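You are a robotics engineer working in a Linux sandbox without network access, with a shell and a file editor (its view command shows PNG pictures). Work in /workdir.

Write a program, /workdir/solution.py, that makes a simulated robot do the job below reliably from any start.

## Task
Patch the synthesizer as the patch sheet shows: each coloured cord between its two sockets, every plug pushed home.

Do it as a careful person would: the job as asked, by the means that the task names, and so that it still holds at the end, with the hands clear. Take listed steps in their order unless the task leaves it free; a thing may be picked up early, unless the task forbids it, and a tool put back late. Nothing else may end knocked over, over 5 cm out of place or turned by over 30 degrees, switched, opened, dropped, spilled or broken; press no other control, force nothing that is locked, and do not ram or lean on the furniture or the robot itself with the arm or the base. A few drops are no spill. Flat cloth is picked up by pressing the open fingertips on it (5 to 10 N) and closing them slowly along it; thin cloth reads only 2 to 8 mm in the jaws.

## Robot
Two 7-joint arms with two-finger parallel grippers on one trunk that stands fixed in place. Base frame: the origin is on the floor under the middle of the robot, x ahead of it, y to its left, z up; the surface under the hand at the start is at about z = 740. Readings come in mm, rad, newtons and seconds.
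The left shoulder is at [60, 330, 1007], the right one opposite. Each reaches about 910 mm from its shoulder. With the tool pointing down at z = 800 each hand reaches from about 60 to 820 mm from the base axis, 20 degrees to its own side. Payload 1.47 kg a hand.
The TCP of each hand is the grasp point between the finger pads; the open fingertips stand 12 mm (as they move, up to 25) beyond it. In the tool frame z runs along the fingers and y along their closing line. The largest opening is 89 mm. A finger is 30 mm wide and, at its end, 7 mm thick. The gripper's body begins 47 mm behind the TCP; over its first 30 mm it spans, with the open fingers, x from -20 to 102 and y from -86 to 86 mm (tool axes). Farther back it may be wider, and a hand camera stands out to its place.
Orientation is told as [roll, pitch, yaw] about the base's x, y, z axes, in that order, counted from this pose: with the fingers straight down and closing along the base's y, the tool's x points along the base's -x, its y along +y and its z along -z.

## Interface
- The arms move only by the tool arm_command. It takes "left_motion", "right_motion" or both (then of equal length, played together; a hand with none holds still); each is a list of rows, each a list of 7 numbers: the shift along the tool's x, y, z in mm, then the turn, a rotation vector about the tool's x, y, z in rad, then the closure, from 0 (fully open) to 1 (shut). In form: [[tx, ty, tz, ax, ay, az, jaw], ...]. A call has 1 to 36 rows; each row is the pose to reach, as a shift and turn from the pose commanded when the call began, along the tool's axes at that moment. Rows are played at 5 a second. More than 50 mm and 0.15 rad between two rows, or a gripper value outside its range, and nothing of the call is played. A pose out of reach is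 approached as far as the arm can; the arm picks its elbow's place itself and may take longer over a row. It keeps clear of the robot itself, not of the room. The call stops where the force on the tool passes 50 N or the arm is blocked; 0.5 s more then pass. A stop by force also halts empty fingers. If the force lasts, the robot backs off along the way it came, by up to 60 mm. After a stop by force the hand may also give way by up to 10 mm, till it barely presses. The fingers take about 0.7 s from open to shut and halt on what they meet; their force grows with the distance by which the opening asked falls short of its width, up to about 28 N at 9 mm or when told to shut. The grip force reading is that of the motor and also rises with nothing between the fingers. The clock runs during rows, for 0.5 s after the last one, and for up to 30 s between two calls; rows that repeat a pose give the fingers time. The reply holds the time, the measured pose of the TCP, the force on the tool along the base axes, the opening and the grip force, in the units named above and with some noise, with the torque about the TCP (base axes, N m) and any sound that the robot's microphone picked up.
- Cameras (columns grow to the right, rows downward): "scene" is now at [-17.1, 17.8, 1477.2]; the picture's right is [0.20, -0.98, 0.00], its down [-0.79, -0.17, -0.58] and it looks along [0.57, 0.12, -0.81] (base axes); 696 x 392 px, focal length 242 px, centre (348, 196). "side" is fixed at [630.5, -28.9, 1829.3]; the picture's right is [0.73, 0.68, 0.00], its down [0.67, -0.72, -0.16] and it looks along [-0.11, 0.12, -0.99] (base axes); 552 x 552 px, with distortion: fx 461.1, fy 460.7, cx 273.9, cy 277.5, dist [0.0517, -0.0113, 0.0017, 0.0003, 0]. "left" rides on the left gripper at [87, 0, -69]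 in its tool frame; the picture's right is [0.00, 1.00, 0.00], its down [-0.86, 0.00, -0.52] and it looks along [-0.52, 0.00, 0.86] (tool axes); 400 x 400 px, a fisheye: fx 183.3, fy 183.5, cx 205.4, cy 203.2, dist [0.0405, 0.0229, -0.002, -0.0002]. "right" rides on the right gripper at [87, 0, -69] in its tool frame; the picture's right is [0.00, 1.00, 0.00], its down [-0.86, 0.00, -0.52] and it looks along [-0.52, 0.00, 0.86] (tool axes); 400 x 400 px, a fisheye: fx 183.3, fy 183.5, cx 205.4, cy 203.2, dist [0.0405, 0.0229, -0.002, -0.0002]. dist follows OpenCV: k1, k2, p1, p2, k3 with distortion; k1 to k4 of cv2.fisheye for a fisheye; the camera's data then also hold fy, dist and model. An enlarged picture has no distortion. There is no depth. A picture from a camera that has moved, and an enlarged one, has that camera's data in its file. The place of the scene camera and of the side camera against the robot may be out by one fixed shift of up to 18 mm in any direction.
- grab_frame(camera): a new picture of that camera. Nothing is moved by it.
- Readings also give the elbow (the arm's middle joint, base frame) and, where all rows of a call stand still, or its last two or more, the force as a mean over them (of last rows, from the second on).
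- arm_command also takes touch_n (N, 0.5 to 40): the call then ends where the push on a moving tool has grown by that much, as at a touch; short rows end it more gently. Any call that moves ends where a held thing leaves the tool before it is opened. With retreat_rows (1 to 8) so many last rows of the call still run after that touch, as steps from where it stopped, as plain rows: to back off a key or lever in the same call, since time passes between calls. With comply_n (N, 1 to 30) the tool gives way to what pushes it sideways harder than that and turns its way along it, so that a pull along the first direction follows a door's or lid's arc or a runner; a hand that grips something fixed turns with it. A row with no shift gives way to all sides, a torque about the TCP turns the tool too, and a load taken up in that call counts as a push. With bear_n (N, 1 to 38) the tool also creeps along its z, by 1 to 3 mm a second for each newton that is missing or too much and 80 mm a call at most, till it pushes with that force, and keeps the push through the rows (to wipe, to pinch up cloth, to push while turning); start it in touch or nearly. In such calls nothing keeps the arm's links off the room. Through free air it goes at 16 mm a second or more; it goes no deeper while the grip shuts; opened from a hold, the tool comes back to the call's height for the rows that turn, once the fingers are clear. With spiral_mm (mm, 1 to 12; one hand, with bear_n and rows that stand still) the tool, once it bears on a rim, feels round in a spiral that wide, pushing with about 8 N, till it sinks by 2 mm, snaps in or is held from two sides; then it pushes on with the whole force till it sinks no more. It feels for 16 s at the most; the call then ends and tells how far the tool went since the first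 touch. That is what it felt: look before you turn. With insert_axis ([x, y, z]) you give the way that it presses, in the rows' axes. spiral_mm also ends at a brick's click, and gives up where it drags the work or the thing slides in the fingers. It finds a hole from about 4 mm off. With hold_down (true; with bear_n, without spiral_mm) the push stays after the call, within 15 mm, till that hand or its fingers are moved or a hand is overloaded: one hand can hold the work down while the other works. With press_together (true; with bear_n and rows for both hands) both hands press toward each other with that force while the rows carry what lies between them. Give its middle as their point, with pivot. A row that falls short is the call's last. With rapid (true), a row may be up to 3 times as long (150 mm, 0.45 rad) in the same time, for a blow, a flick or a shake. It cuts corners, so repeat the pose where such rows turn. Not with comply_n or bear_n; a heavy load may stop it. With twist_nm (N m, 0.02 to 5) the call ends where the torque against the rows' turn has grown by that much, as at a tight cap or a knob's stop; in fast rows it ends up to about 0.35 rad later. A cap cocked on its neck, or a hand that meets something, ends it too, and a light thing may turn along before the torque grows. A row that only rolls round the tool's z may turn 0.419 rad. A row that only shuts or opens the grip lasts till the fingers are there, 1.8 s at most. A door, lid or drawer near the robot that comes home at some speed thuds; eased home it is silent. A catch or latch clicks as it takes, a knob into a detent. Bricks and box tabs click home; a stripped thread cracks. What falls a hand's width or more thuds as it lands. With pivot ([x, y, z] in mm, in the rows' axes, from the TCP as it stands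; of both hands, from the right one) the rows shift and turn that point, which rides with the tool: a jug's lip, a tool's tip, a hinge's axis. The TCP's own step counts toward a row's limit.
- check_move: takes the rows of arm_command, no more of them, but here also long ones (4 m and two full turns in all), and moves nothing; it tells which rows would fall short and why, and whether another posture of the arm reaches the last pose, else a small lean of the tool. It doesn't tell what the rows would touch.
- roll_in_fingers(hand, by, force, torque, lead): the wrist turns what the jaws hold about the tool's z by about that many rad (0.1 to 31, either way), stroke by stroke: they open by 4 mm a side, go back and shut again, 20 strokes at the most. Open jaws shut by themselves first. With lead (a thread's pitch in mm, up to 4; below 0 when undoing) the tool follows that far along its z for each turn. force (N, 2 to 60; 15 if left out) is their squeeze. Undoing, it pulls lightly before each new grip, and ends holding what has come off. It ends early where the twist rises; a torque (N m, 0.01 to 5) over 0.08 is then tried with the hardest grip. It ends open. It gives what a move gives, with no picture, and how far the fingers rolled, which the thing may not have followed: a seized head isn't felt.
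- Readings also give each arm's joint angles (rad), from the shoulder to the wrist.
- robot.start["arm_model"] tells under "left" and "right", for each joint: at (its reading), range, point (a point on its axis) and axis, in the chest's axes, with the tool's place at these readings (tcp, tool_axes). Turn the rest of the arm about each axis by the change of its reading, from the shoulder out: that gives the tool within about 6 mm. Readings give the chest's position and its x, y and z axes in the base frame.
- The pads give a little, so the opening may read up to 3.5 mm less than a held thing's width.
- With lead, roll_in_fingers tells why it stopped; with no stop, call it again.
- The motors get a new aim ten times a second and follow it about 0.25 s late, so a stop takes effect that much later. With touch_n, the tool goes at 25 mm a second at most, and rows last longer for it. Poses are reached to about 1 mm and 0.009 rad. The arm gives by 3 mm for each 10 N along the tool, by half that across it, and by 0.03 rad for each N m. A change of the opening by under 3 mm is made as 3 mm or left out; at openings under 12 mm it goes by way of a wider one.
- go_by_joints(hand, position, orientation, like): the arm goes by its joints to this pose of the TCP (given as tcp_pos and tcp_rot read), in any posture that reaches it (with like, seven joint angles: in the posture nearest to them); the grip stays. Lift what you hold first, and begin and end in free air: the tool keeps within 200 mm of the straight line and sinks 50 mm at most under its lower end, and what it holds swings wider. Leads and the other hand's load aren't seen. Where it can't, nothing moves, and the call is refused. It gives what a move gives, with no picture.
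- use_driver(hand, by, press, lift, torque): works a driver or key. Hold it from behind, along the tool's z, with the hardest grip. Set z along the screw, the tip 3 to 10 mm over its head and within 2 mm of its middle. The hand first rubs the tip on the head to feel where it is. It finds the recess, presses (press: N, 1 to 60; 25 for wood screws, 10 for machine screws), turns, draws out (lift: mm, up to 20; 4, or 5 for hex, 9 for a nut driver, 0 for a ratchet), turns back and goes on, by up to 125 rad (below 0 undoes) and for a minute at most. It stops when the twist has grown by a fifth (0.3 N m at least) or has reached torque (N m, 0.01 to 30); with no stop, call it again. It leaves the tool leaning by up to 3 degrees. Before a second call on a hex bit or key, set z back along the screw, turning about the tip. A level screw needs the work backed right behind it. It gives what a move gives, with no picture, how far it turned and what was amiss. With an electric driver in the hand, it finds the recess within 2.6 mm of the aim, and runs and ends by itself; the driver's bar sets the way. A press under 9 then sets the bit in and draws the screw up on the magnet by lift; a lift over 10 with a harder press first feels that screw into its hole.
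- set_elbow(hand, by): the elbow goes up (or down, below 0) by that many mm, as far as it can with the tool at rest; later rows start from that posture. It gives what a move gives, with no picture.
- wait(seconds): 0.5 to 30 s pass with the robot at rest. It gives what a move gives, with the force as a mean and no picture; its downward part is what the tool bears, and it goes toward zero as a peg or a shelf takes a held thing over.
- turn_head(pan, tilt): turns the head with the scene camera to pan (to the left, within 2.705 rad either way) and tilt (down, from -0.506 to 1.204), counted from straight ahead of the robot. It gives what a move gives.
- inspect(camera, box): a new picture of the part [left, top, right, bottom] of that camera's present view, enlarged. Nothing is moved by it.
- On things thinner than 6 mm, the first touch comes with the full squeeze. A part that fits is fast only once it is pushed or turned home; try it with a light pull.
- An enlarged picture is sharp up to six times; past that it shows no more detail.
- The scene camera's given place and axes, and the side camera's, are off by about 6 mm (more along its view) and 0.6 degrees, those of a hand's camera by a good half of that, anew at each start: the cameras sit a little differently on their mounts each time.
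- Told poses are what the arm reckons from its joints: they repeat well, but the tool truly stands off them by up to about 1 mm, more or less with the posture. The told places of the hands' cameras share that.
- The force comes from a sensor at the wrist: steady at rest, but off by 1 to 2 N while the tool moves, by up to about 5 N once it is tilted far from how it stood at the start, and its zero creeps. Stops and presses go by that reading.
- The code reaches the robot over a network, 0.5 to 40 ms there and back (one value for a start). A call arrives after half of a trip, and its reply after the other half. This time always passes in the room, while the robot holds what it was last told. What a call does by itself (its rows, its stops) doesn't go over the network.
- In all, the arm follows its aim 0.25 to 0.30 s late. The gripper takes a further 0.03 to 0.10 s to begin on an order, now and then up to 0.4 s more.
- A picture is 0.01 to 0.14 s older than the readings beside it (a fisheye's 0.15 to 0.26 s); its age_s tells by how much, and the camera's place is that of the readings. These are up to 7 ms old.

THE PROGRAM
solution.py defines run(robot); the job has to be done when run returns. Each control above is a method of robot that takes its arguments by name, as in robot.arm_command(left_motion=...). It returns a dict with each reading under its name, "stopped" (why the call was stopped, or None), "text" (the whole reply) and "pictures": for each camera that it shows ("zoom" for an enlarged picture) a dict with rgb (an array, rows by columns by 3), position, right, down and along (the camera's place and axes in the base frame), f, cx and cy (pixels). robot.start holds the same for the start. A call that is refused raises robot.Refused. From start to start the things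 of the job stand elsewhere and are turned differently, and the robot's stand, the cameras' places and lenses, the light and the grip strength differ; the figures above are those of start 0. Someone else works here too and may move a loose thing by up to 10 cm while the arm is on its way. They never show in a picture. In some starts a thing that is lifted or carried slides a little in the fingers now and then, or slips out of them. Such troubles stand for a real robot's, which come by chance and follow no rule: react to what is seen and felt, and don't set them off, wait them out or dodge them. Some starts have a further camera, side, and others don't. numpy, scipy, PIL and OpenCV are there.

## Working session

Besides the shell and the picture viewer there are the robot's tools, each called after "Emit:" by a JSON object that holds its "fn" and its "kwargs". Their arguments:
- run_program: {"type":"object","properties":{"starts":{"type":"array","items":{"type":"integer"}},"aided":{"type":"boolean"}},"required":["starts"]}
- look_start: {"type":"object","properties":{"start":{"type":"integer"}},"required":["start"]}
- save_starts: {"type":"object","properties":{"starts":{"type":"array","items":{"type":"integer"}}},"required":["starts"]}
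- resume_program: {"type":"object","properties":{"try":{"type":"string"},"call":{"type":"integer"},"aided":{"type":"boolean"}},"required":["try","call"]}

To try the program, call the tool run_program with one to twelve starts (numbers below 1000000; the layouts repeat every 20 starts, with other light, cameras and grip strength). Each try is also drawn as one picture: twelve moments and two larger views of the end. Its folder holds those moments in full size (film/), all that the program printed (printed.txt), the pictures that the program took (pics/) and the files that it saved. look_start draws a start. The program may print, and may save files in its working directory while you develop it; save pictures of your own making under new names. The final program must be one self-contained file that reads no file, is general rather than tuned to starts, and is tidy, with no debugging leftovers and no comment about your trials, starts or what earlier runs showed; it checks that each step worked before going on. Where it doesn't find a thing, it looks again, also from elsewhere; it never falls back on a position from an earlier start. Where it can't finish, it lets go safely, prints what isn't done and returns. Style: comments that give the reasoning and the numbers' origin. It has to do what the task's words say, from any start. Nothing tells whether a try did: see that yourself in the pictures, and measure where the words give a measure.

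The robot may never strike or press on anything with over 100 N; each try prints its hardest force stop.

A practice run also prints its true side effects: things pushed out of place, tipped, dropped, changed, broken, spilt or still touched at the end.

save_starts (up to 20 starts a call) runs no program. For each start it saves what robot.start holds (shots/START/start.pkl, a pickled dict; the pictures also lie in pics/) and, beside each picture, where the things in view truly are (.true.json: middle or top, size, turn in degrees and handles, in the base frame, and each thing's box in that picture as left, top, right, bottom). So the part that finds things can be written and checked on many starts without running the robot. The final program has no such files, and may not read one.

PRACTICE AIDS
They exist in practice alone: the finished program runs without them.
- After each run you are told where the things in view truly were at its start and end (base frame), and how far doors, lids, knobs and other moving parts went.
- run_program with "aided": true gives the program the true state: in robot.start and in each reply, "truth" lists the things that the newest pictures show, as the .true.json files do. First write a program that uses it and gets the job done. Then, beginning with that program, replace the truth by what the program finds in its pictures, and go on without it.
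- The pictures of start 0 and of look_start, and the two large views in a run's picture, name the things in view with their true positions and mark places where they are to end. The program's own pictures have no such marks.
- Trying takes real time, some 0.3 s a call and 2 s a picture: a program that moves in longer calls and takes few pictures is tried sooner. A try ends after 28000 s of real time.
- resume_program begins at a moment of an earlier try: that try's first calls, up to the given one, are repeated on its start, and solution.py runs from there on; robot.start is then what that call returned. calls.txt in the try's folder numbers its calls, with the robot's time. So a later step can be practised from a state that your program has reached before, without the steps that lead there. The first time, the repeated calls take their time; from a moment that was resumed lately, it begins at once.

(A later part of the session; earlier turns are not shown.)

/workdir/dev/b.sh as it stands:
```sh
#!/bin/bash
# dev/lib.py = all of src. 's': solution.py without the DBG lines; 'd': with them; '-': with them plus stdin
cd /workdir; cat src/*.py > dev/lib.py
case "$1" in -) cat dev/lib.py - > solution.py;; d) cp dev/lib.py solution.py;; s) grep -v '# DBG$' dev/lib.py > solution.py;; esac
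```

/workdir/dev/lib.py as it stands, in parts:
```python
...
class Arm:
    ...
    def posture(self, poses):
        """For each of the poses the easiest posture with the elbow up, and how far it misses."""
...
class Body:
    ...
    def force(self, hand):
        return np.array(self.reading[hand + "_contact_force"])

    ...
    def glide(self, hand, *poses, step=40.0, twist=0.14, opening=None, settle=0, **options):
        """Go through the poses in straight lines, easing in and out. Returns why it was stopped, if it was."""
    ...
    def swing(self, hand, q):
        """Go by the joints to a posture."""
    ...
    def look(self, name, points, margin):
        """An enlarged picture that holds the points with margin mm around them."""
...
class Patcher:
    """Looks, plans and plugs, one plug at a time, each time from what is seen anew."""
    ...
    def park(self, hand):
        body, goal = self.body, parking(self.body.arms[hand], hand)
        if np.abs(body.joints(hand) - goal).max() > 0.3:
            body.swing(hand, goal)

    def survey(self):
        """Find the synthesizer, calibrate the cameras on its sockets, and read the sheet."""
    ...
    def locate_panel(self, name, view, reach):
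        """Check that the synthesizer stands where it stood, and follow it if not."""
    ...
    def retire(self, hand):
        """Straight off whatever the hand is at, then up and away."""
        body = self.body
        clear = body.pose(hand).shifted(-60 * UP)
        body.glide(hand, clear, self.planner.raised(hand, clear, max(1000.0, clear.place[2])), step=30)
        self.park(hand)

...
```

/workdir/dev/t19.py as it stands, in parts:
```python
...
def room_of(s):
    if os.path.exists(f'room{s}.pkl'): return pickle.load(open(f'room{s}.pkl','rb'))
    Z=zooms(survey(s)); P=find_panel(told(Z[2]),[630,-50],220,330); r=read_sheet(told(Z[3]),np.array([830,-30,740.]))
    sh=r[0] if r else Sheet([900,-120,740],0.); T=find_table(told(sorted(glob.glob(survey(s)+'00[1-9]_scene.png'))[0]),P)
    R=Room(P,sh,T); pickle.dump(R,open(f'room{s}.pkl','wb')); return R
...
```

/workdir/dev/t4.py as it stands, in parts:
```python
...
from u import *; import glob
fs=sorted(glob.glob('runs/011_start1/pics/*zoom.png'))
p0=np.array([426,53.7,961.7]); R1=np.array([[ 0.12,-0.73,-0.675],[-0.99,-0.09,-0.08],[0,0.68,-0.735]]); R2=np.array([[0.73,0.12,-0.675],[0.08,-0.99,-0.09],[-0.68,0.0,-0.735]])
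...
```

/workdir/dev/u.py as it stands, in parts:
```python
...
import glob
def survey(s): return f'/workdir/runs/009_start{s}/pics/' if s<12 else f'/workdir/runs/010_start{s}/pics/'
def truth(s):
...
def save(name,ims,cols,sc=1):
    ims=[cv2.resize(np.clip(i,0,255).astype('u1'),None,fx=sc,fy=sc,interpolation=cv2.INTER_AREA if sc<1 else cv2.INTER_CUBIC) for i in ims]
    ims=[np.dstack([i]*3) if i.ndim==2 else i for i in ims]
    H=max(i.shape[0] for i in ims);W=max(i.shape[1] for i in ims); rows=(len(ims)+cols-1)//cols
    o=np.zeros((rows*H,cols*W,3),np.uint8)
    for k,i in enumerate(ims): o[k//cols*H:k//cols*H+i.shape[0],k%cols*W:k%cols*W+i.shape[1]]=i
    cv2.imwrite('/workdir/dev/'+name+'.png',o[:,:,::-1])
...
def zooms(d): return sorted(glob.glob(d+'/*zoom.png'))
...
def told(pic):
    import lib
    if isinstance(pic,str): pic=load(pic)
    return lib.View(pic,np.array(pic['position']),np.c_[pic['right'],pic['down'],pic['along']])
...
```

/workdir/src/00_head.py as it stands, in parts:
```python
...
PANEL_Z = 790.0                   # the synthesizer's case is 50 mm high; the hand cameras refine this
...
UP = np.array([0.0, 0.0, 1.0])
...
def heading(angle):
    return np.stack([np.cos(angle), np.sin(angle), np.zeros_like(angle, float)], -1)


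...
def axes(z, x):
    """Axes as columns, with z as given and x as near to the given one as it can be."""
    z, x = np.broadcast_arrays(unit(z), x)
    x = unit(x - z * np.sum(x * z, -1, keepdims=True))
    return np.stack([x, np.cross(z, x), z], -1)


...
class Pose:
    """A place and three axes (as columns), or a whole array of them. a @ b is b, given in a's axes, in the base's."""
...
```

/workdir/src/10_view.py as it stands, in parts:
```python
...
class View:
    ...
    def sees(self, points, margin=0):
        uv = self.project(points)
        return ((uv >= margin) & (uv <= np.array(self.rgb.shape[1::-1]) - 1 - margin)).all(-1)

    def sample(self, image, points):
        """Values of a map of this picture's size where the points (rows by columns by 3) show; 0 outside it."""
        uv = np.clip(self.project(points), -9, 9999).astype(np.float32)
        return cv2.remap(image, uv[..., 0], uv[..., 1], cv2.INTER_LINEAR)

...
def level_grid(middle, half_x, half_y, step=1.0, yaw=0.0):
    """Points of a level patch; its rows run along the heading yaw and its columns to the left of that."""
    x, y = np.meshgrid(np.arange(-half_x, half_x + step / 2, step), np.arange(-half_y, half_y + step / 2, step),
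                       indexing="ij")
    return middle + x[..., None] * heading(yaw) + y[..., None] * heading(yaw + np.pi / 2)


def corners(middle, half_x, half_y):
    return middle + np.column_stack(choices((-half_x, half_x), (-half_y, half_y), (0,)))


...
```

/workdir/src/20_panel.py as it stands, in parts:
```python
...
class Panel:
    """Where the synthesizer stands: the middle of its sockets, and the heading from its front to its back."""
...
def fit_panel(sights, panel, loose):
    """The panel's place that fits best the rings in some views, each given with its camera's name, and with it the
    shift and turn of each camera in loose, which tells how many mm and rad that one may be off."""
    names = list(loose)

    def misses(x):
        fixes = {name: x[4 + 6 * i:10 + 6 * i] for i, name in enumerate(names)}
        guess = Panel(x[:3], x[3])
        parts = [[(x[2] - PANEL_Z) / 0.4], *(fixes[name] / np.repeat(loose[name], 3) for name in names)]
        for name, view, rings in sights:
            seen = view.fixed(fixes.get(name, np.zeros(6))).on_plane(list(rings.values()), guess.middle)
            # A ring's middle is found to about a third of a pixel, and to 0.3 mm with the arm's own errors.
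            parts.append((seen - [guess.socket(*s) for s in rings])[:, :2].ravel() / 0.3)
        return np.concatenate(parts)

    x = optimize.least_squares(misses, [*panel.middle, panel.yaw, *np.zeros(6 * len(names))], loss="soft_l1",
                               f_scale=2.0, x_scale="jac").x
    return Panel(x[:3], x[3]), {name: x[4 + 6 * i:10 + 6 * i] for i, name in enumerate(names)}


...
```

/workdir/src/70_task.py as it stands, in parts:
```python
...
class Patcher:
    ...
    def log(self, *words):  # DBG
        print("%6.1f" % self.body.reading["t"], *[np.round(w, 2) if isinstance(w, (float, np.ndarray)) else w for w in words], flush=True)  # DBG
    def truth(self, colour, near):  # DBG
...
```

```bash
cd /workdir && sed -i 's|        print("%6.1f" % self.body.reading\["t"\], \*\[np.round(w, 2) if isinstance(w, (float, np.ndarray)) else w for w in words\], flush=True)  # DBG|        print("%6.1f" % self.body.reading["t"], *[np.round(w, 2) if isinstance(w, (float, np.ndarray)) else w[:40] if isinstance(w, str) and w.startswith("stopped") else w for w in words], file=open("log.txt", "a"), flush=True)  # DBG|' src/70_task.py && head -3 runs/013_start0/printed.txt | cut -c1-400; head -12 runs/013_start7/printed.txt | cut -c1-330 | grep -v scan; head -44 runs/013_start19/printed.txt | grep -v "scan\|sheet"| cut -c1-260 | sed 's/the force on the tool.*got//'; ls runs/013_start0/pics | head -40 | tr '\n' ' '
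```

```text
  28.6 panel [547.01  -7.87 793.22] 0.02 [18, 18, 18, 18, 18] {'scene': [5.676, 0.877, -11.928, 0.005, 0.013, 0.003], 'left': [5.575, 0.314, -4.714, -0.003, -0.005, 0.002], 'right': [0.982, 3.13, -7.388, -0.001, -0.002, 0.002]}
  28.6 sheet [ 792.01 -102.87  740.  ] -0.04 260 0 330 {'white': [(0, 0), (0, 1)], 'red': [(0, 2), (1, 1)], 'orange': [(1, 4), (1, 5)], 'yellow': [(0, 4), (2, 1)], 'green': [(0, 5), (2, 3)], 'blue': [(0, 3), (2, 2)], 'purple': [(1, 0), (1, 3)]}
  28.6 track scene 0.76 0.0
  27.7 panel [554.72  62.72 789.14] 0.19 [18, 14, 18, 18, 18] {'scene': [10.062, 9.132, 5.666, -0.009, -0.003, -0.009], 'left': [1.541, -1.228, -7.582, -0.002, 0.009, -0.003], 'right': [1.561, 1.722, 5.819, -0.005, 0.006, -0.005]}
  27.7 sheet [839.72  67.72 740.  ] -0.08 260 0 330 {'white': [(0, 0), (0, 1)], 'red': [(0, 2), (1, 1)], 'orange': [(1, 4), (1, 5)], 'yellow': [(0, 4), (2, 1)], 'green': [(0, 5), (2, 3)], 'blue': [(0, 3), (2, 2)], 'purple': [(1, 0), (1, 3)]}
  27.7 track scene 0.69 1.96
  27.7 PLAN white (0, 0) right c11.5 f-1 [ 400.   70. 1020.] 60.0 -1.0 0.0 0.0
  52.6 pick [ 527.54 -168.01  743.82] [-0.5  -0.08  0.86] 0.56 moved [-1.63  0.93 -3.18] ('TRUE-est', [0.5, -1.0, 3.2], -111.0, 90)
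  56.6 down None [-0.52  0.25  0.31] [-0.5 -0.1  0.2]
  57.5 pinch 0.0 [-0.5  0.   0.3]
Trying again: the fingers closed to 0.0 mm, which is not the white plug's pin
  67.4 track scene 0.69 1.96
  67.4 PLAN red (1, 1) left c4.4 f1 [ 320.  200. 1020.] 120.0 1.0 0.0 40.0
  28.7 panel [ 683.66 -147.45  789.73] 0.28 [18, 18, 18, 18, 17] {'scene': [-12.692, -5.699, 0.416, -0.005, -0.004, 0.011], 'left': [-0.559, -2.247, -2.685, 0.005, -0.003, 0.005], 'right': [-0.074, 1.217, -6.634, 0.001, 0.004, 0.002]}
  28.7 track scene 0.95 0.0
  28.7 PLAN white (0, 0) right c12.0 f1 [ 320. -200. 1020.] -120.0 -1.0 0.15 -60.0
  48.0 pick [ 658.74 -381.48  746.55] [-1.   -0.04 -0.01] 0.97 moved [-0.51 -0.74 -0.45] ('TRUE-est', [0.3, 0.5, 0.4], -87.0, 90)
  51.8 down None [ 1.    0.38 -0.35] [ 0.1 -0.1  0.2]
  52.7 pinch 6.1 [ 0.4 -0.1  0.4]
  59.7 offered 6.5 [ 0.4 -0.2 -0.6] [-0.22  0.44  0.14  1.91  0.58  2.25 -2.08]
  65.1 offer seen [-0.   -1.63 -1.37] [ 0.   -0.04  1.  ] 0.98 ('TRUE-est', [0.8, 0.4, 0.7], 66.0, 35)
  67.2 near [0.2 0.  0.1] [ 0.3 -0.3 -0.4]
  68.4 grip 13.7 [-0.1  0.   0.2] [ 0.4 -0.4 -0.3]
  83.2 hover 13.7 [0.  0.4 0.3] [ 0.55  0.9  -0.1   0.98  0.17  1.14 -0.62]
  83.2 track left 0.32 5.53
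  85.2 ring [-0.05 -0.18 -0.01]
  86.6 aligned [0.3 0.2 0.1] [-0.6   0.29  0.96] ('TRUE-est', [-0.7, -0.4, 1.3], 124.0, 0)
  88.6 push 5 None [-0.47 -0.22 -5.55] [0.5 0.  0.5] []
  90.7 push 18 None [ -0.28  -0.26 -15.54] [-2.8  0.   3.8] []
  92.9 push 29 None [  0.49  -1.02 -21.02] [-6.6  2.7 13.6] []
  95.1 push 33 None [  0.68  -1.1  -27.82] [-11.2   4.7  19.8] []
  96.9 push 37 None [  0.79  -1.03 -31.22] [-14.2   5.1  25.6] ['heard: snap']
  96.9 in ('TRUE-est', [-0.4, -0.2, 0.2], 127.0, 1)
 103.2 track scene 0.89 0.0
 103.2 PLAN white (0, 1) left c4.8 f1 [516.25 -26.96 900.  ] 145.62 1.0 0.0 -20.0
 109.8 pick [565.84 146.   746.85] [-0.57  0.82 -0.04] 0.98 moved [-2.34 -0.89 -0.15] ('TRUE-est', [0.2, 0.0, 0.1], -152.0, 89)
 113.5 down None [ 0.25 -0.43  0.84] [0.1 0.2 0.4]
 114.5 pinch 6.5 [0.1 0.2 0.5]
 118.0 offered 6.5 [0.4 0.2 0.4] [-0.18  1.04  0.53  1.44  0.92  1.6  -1.71]
 122.7 offer seen [ 0.   -0.06 -0.4 ] [-0.    0.02  1.  ] 0.98 ('TRUE-est', [0.3, 0.3, 0.3], 63.0, 35)
 124.8 near [ 0.2 -0.1  0. ] [0.2 0.  0.3]
 126.0 grip 13.1 [ 0.2 -0.6 -0.1] [0.1 0.2 0.6]
 139.3 hover 13.7 [-0.1  0.1  0.1] [ 0.48  0.92 -0.21  0.83  0.17  1.4   0.67]
 139.3 track right 0.38 0.0
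 141.6 ring [-0.96  0.12 -0.  ]
 143.0 aligned [0. 0. 0.] [ 0.17 -0.56 -0.1 ] ('TRUE-est', [0.5, 0.4, -0.7], -99.0, 1)
 144.8 push 5 None [ 0.42  0.13 -5.2 ] [-0.4 -0.4  0.1] []
 147.0 push 18 None [  0.41  -0.18 -14.6 ] [ 0.2 -0.8  4.6] []
 149.4 push 29 None [  0.93   0.33 -19.4 ] [-4.1 -2.9 17. ] []
 151.6 push 33 None [  0.91   0.12 -29.5 ] [-7.3 -4.2 20.7] ['heard: snap']
 151.6 in ('TRUE-est', [0.7, -0.1, 0.2], -100.0, 1)
 157.8 track scene 0.86 0.0
 157.8 PLAN blue (2, 2) left c4.6 f1 [ 320.  -70. 1020.] 120.0 1.0 0.0 40.0
000_left.json 000_left.png 000_right.json 000_right.png 000_scene.json 000_scene.png 000_side.json 000_side.png 005_scene.json 005_scene.png 006_zoom.json 006_zoom.png 007_zoom.json 007_zoom.png 010_zoom.json 010_zoom.png 014_zoom.json 014_zoom.png 019_zoom.json 019_zoom.png 022_zoom.json 022_zoom.png 025_zoom.json 025_zoom.png 026_zoom.json 026_zoom.png 027_zoom.json 027_zoom.png 028_zoom.json 028_zoom.png 029_zoom.json 029_zoom.png 030_zoom.json 030_zoom.png 031_zoom.json 031_zoom.png 033_zoom.json 033_zoom.png 037_zoom.json 037_zoom.png 
```

```bash
cd /workdir && cat > dev/z.py <<'E'
#!/usr/bin/env python3
"""z.py RUN lo hi [width] [cols]: montage of a run's zoom pictures (by picture number; lo may be a comma list with hi=0)"""
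import sys, cv2, numpy as np, os, glob
run=glob.glob('/workdir/runs/'+sys.argv[1])[0]
W=int(sys.argv[4]) if len(sys.argv)>4 else 392
want=[int(a) for a in sys.argv[2].split(',')] if sys.argv[3]=='0' else range(int(sys.argv[2]),int(sys.argv[3])+1)
ims=[]
for f in sorted(glob.glob(run+'/pics/*zoom.png'),key=lambda f:int(os.path.basename(f).split('_')[0])):
    n=int(os.path.basename(f).split('_')[0])
    if n not in want: continue
    im=cv2.imread(f);h,w=im.shape[:2]; k=min(W*1.3/w,W/h) if w>h else W/h; im=cv2.resize(im,None,fx=k,fy=k,interpolation=cv2.INTER_AREA)
    cv2.putText(im,str(n),(3,13),0,0.5,(0,255,255),1); ims.append(im)
rows=[[]]; LIM=int(sys.argv[5]) if len(sys.argv)>5 else 1600
for i in ims:
    if sum(j.shape[1] for j in rows[-1])+i.shape[1]>LIM: rows.append([])
    rows[-1].append(i)
o=np.zeros((len(rows)*W,max(sum(j.shape[1] for j in r) for r in rows),3),np.uint8)
for k,r in enumerate(rows):
    x=0
    for i in r: o[k*W:k*W+i.shape[0],x:x+i.shape[1]]=i; x+=i.shape[1]
cv2.imwrite('/workdir/dev/a.png',o)
E
python3 dev/z.py 013_start19 32 110 290; python3 -c "
import cv2;print(cv2.imread('/workdir/dev/a.png').shape)"
```

```text
(1450, 1334, 3)
```

View /workdir/dev/a.png

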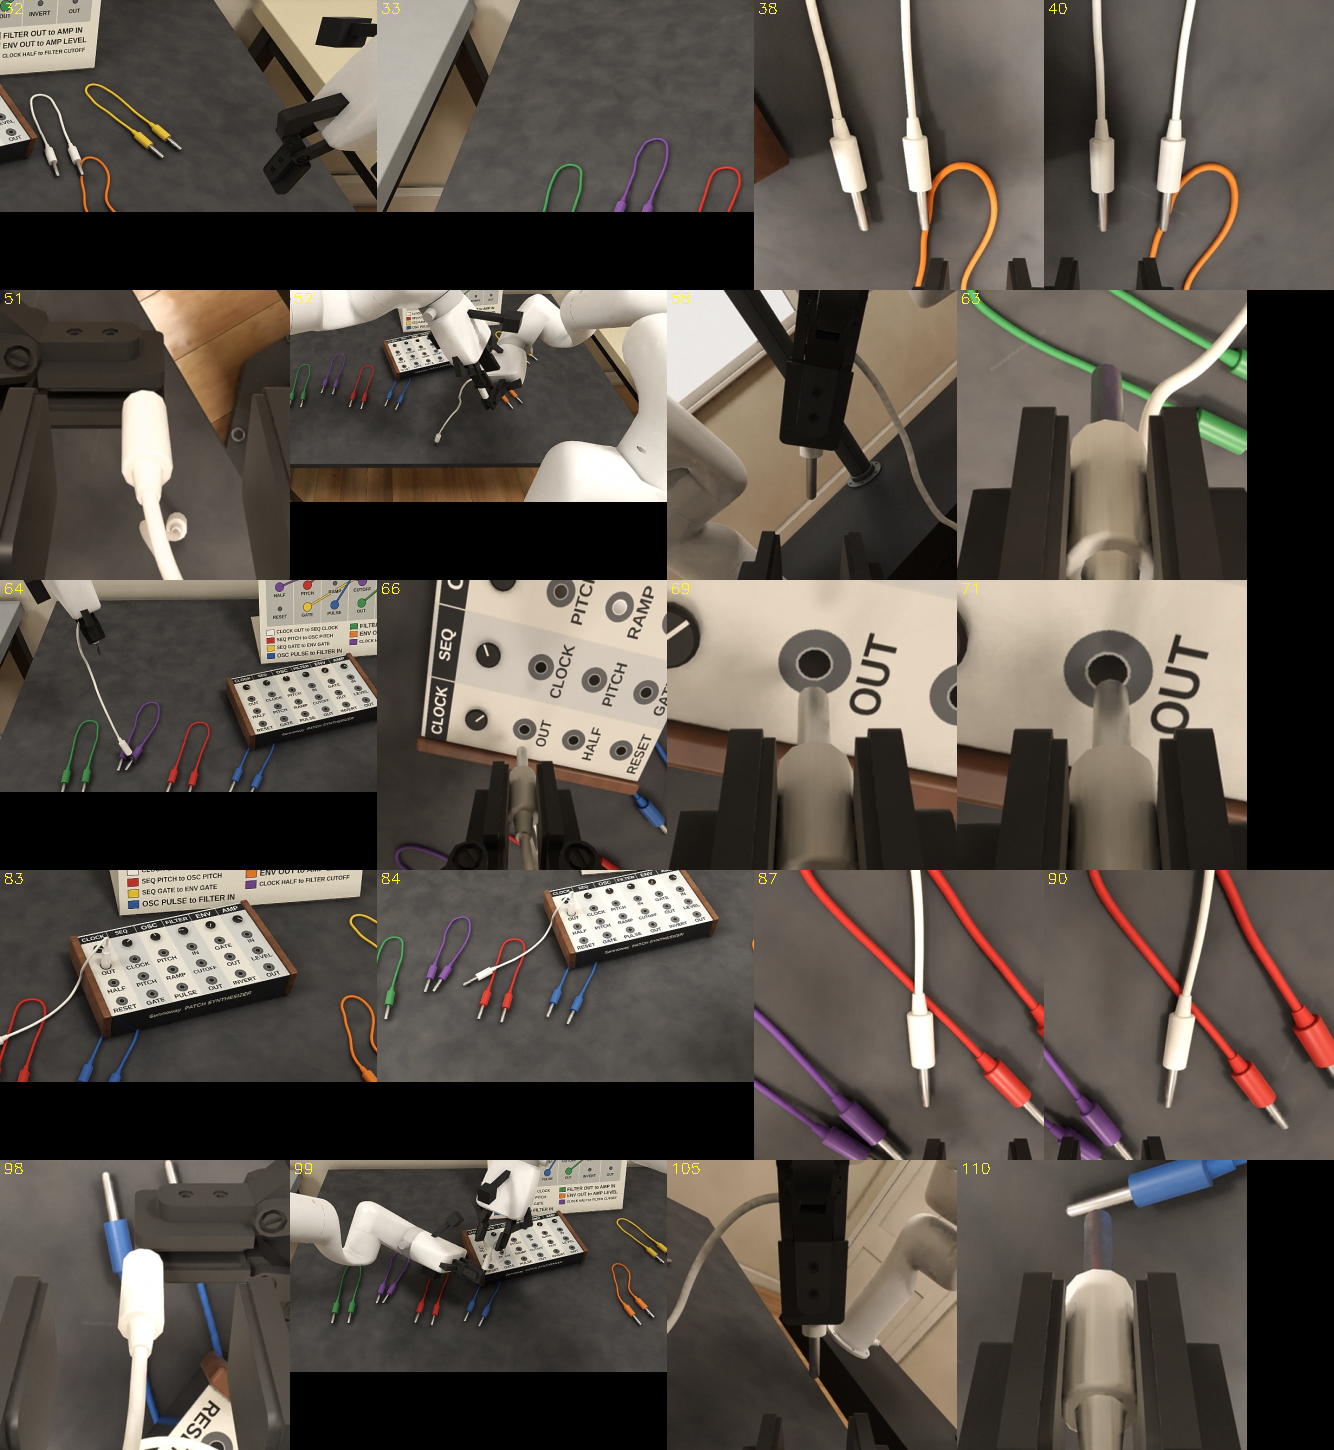

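```bash
cd /workdir && grep -n "" runs/013_start19/calls.txt | sed -n '95,135p' | awk '{printf "%s %s %s; ", $1,$2,$4}'; python3 dev/z.py 013_start19 113 160 270
```

```text
95:95 141.6 inspect; 96:96 143.0 arm_command; 97:97 143.0 inspect; 98:98 144.8 arm_command; 99:99 147.0 arm_command; 100:100 149.4 arm_command; 101:101 151.6 arm_command; 102:102 153.4 arm_command; 103:103 155.6 arm_command; 104:104 157.8 go_by_joints; 105:105 157.8 inspect; 106:106 158.3 inspect; 107:107 159.2 inspect; 108:108 160.0 inspect; 109:109 160.6 inspect; 110:110 161.7 inspect; 111:111 167.3 go_by_joints; 112:112 169.9 arm_command; 113:113 169.9 inspect; 114:114 171.3 arm_command; 115:115 171.3 inspect; 116:116 173.1 arm_command; 117:117 175.1 arm_command; 118:118 176.2 arm_command; 119:119 179.0 arm_command; 120:120 179.0 inspect; 121:121 180.0 arm_command; 122:122 181.4 arm_command; 123:123 183.3 go_by_joints; 124:124 184.1 arm_command; 125:125 185.5 arm_command; 126:126 185.5 inspect; 127:127 186.2 inspect; 128:128 187.1 inspect; 129:129 187.8 inspect; 130:130 188.9 inspect; 131:131 190.2 inspect; 132:132 194.9 go_by_joints; 133:133 196.7 arm_command; 134:134 196.7 inspect; 135:135 198.1 arm_command; 
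```

View /workdir/dev/a.png

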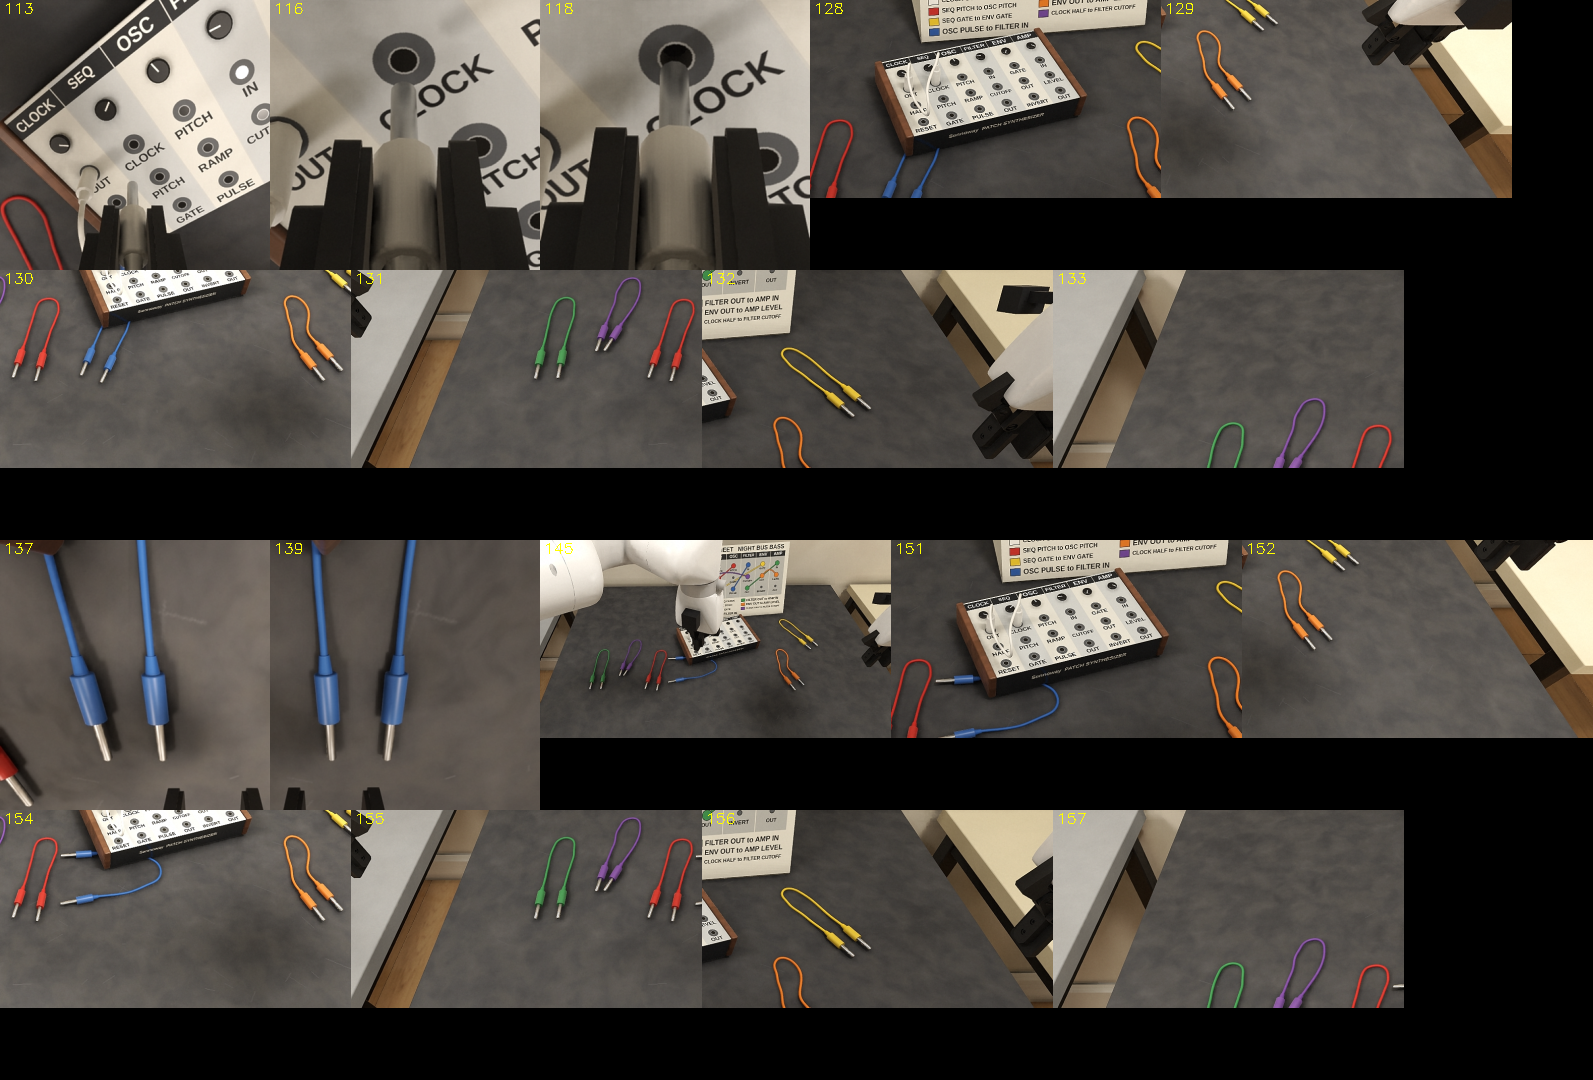

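```bash
cd /workdir && python3 - <<'E'
p='/workdir/src/20_panel.py'; s=open(p).read()
s=s.replace('''        fixes = {name: x[4 + 6 * i:10 + 6 * i] for i, name in enumerate(names)}
        guess = Panel(x[:3], x[3])
        parts = [[(x[2] - PANEL_Z) / 0.4], *(fixes[name] / np.repeat(loose[name], 3) for name in names)]
''','''        guess, fixes = unpack(x)
        parts = [fixes[name] / np.repeat(loose[name], 3) for name in loose]
''').replace('''    names = list(loose)

''','''
    def unpack(x):
        return Panel([x[0], x[1], PANEL_Z], x[2]), dict(zip(loose, x[3:].reshape(-1, 6)))

''').replace('''    x = optimize.least_squares(misses, [*panel.middle, panel.yaw, *np.zeros(6 * len(names))], loss="soft_l1",
                               f_scale=2.0, x_scale="jac").x
    return Panel(x[:3], x[3]), {name: x[4 + 6 * i:10 + 6 * i] for i, name in enumerate(names)}
''','''    start = [*panel.middle[:2], panel.yaw, *np.zeros(6 * len(loose))]
    return unpack(optimize.least_squares(misses, start, loss="soft_l1", f_scale=2.0, x_scale="jac").x)
''')
open(p,'w').write(s)
E
dev/b.sh - <<'E'

def run(robot):
    P=Patcher(robot); P.survey(); b=P.body; pn=P.room.panel; h='left'
    corner=pn.middle-62*pn.back+152*pn.left-48*UP
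    for az in (pn.yaw-0.5,pn.yaw-1.3):
        d=heading(az); best=None
        pose=Pose(corner-170*d+118*UP,axes(d*np.cos(.15)-UP*np.sin(.15),-UP))
        q,m=b.arms[h].posture(pose+110*UP); print(q.round(2),m)
        try:
            b.swing(h,q); print(b.glide(h,pose,step=15,settle=2,touch_n=10)); b.look(h,corner,70); b.look(h,pn.middle-45*UP,170); b.glide(h,pose+130*UP)
        except Trouble as t: print(t)
    P.park(h)
    p=Pose(pn.middle-90*pn.back+20*pn.left+5*UP,axes(-UP,pn.back))
    b.swing(h,b.arms[h].posture(p+100*UP)[0]); b.glide(h,p,opening=0)
    for f in (8,10,10):
        s=b.glide(h,b.pose(h)+18*pn.back,step=2,touch_n=f); print(s and s[:20],(b.pose(h).place-pn.middle)@pn.back,b.force(h))
    P.retire(h); P.locate_panel("scene", b.look("scene", corners(pn.middle, 170, 250), 0), 120)
E
```

```text
(no output)
```

Emit:
{"fn": "run_program", "kwargs": {"starts": [19]}}

```text
start 19: the program ran to its end; ended at 70 s after 41 calls; force stops 0; side effects: none; picture: runs/014_start19/film.png
truly, at the start (base frame, mm): white patch cord middle [761.0, -357.0, 743.0]; white patch plug middle [658.0, -342.0, 747.0], turned -87.0 degrees; white patch plug middle [659.0, -381.0, 747.0], turned -87.0 degrees; red patch cord middle [602.0, 94.0, 743.0]; red patch plug middle [505.0, 132.0, 747.0], turned -100.0 degrees; red patch plug middle [498.0, 93.0, 747.0], turned -100.0 degrees; yellow patch cord middle [793.0, -482.0, 743.0]; yellow patch plug middle [693.0, -510.0, 747.0], turned -64.0 degrees; yellow patch plug middle [711.0, -545.0, 747.0], turned -64.0 degrees; blue patch cord middle [596.0, -47.0, 743.0]; blue patch plug middle [508.0, 8.0, 747.0], turned -109.0 degrees; blue patch plug middle [492.0, -28.0, 747.0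], turned -113.0 degrees; green patch cord middle [608.0, 325.0, 743.0]; green patch plug middle [505.0, 343.0, 747.0], turned -88.0 degrees; green patch plug middle [506.0, 303.0, 747.0], turned -88.0 degrees; orange patch cord middle [607.0, -399.0, 743.0]
truly, at the end (base frame, mm): white patch cord middle [761.0, -357.0, 743.0]; white patch plug middle [658.0, -342.0, 747.0], turned -87.0 degrees; white patch plug middle [659.0, -381.0, 747.0], turned -87.0 degrees; red patch cord middle [602.0, 94.0, 743.0]; red patch plug middle [505.0, 132.0, 747.0], turned -100.0 degrees; red patch plug middle [498.0, 93.0, 747.0], turned -100.0 degrees; yellow patch cord middle [793.0, -482.0, 743.0]; yellow patch plug middle [693.0, -510.0, 747.0], turned -64.0 degrees; yellow patch plug middle [711.0, -545.0, 747.0], turned -64.0 degrees; blue patch cord middle [596.0, -47.0, 743.0]; blue patch plug middle [508.0, 8.0, 747.0], turned -109.0 degrees; blue patch plug middle [492.0, -28.0, 747.0], turned -113.0 degrees; green patch cord middle [608.0, 325.0, 743.0]; green patch plug middle [505.0, 343.0, 747.0], turned -88.0 degrees; green patch plug middle [506.0, 303.0, 747.0], turned -88.0 degrees; orange patch cord middle [607.0, -399.0, 743.0]
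[ 0.98 -0.17  0.07  2.69 -2.11  1.03 -0.52] 1.1412131034371444e-15
None
[ 0.18 -0.15 -0.07  2.67  2.06  1.06  0.54] 8.217410379586807e-16
None
None -74.31400226744634 [-0.7  0.  -0.1]
stopped in row 5 (le -74.33416376293049 [-0.7  0.2 -0.2]
None -74.29638839807087 [-5.1 -2.5  1.1]
```

```bash
cd /workdir && ls runs/014_start19/pics | grep zoom.png | tr '\n' ' '; cat runs/014_start19/log.txt | cut -c1-250; python3 dev/z.py 014_start19 28 40 500 1100
```

```text
006_zoom.png 007_zoom.png 010_zoom.png 014_zoom.png 019_zoom.png 023_zoom.png 025_zoom.png 026_zoom.png 031_zoom.png 032_zoom.png 038_zoom.png 039_zoom.png 052_zoom.png   28.3 panel [ 682.79 -147.47  790.  ] 0.29 [18, 18, 18, 18, 17] {'scene': [-6.509, -3.936, -0.952, -0.005, -0.01, 0.003], 'left': [-0.974, -1.907, -3.098, 0.003, 0.002, -0.001], 'right': [-0.115, 0.926, -6.992, -0.002, 0.005, -0.008]}
  28.3 sheet [ 882.79 -267.47  740.  ] 0.12 260 0 330 {'white': [(0, 0), (0, 1)], 'red': [(0, 2), (1, 1)], 'orange': [(1, 4), (1, 5)], 'yellow': [(0, 4), (2, 1)], 'green': [(0, 5), (2, 3)], 'blue': [(0, 3), (2, 2)], 'purple': [(1, 0), (1, 3)]}
  70.2 track scene 0.95 0.0
```

View /workdir/dev/a.png

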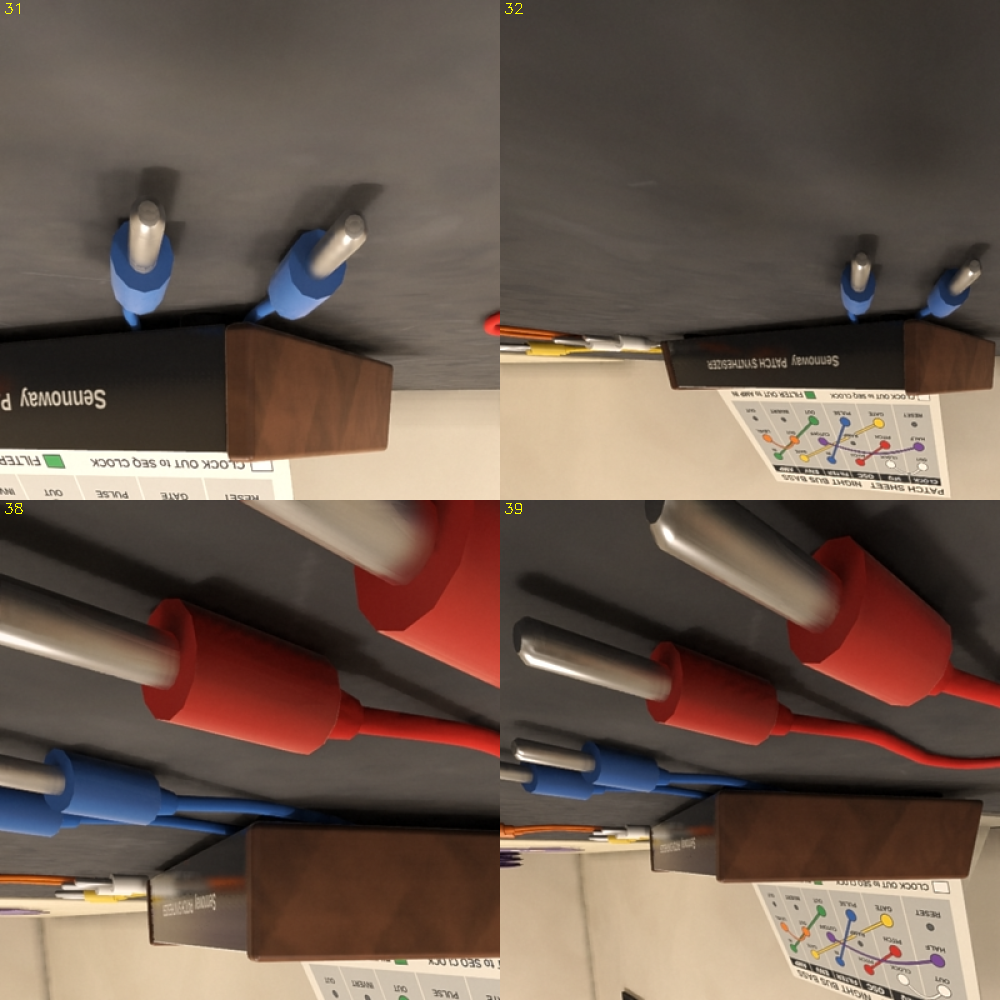

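```bash
cd /workdir && dev/b.sh - <<'E'

def run(robot):
    P=Patcher(robot); P.survey(); b=P.body; pn=P.room.panel; h='right'
    p=Pose(pn.middle-90*pn.back-110*pn.left+5*UP,axes(-UP,pn.back))
    b.swing(h,b.arms[h].posture(p+100*UP)[0]); b.glide(h,p,opening=0)
    for k in range(8):
        s=b.glide(h,b.pose(h)+(12 if k==0 else 5)*pn.back,step=2,settle=2); print(s and s[:20],round((b.pose(h).place-pn.middle)@pn.back,1),b.force(h))
        if s or abs(b.force(h)[0])>35: break
    b.glide(h,b.pose(h)+-20*pn.back)
    P.retire(h); P.locate_panel("scene", b.look("scene", corners(pn.middle, 170, 250), 0), 120)
E
cd dev; cat > t20.py <<'E'
from u import *; from lib import *; from t19 import room_of
ims=[]
for s in (1,2,4,6,8,13,16,19):
    R=room_of(s); P=R.panel; g=level_grid(P.middle*[1,1,0]+742*UP-20*P.back,170,260,1.,P.yaw)
    Z=zooms(survey(s)); a,b=[told(Z[k]) for k in (0,1)]
    im=np.where(((g[...,1]>P.middle[1]-60)&a.sees(g))[...,None],a.sample(a.rgb,g),b.sample(b.rgb,g))[::-1,::-1].copy()
    cv2.rectangle(im,(260-152,170-20-110),(260+152,170-20+62),(0,255,255),1); cv2.putText(im,str(s),(3,20),0,.7,(255,255,0),2); ims.append(im)
save('a',ims,3)
E
python3 t20.py
```

```text
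(no output)
```

Emit:
{"fn": "run_program", "kwargs": {"starts": [19]}}

```text
start 19: the program ran to its end; ended at 54 s after 36 calls; force stops 0; side effects: none; picture: runs/015_start19/film.png
truly, at the start (base frame, mm): white patch cord middle [761.0, -357.0, 743.0]; white patch plug middle [658.0, -342.0, 747.0], turned -87.0 degrees; white patch plug middle [659.0, -381.0, 747.0], turned -87.0 degrees; red patch cord middle [602.0, 94.0, 743.0]; red patch plug middle [505.0, 132.0, 747.0], turned -100.0 degrees; red patch plug middle [498.0, 93.0, 747.0], turned -100.0 degrees; yellow patch cord middle [793.0, -482.0, 743.0]; yellow patch plug middle [693.0, -510.0, 747.0], turned -64.0 degrees; yellow patch plug middle [711.0, -545.0, 747.0], turned -64.0 degrees; blue patch cord middle [596.0, -47.0, 743.0]; blue patch plug middle [508.0, 8.0, 747.0], turned -109.0 degrees; blue patch plug middle [492.0, -28.0, 747.0], turned -113.0 degrees; green patch cord middle [608.0, 325.0, 743.0]; green patch plug middle [505.0, 343.0, 747.0], turned -88.0 degrees; green patch plug middle [506.0, 303.0, 747.0], turned -88.0 degrees; orange patch cord middle [607.0, -399.0, 743.0]
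truly, at the end (base frame, mm): white patch cord middle [761.0, -357.0, 743.0]; white patch plug middle [658.0, -342.0, 747.0], turned -87.0 degrees; white patch plug middle [659.0, -381.0, 747.0], turned -87.0 degrees; red patch cord middle [602.0, 94.0, 743.0]; red patch plug middle [505.0, 132.0, 747.0], turned -100.0 degrees; red patch plug middle [498.0, 93.0, 747.0], turned -100.0 degrees; yellow patch cord middle [793.0, -482.0, 743.0]; yellow patch plug middle [693.0, -510.0, 747.0], turned -64.0 degrees; yellow patch plug middle [711.0, -545.0, 747.0], turned -64.0 degrees; blue patch cord middle [596.0, -47.0, 743.0]; blue patch plug middle [508.0, 8.0, 747.0], turned -109.0 degrees; blue patch plug middle [492.0, -28.0, 747.0], turned -113.0 degrees; green patch cord middle [608.0, 325.0, 743.0]; green patch plug middle [505.0, 343.0, 747.0], turned -88.0 degrees; green patch plug middle [506.0, 303.0, 747.0], turned -88.0 degrees; orange patch cord middle [607.0, -399.0, 743.0]
None -77.9 [-0.2 -0.2  0.2]
None -74.8 [-5.  -0.6  2.4]
None -74.7 [-17.8  -3.7   8.2]
None -71.0 [-17.2  -5.5   5.7]
None -66.8 [-18.9  -7.6   6. ]
None -61.6 [-16.6  -8.1   5. ]
None -56.3 [-15.2  -8.4   3.3]
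None -51.0 [-15.8  -8.9   4.8]
```

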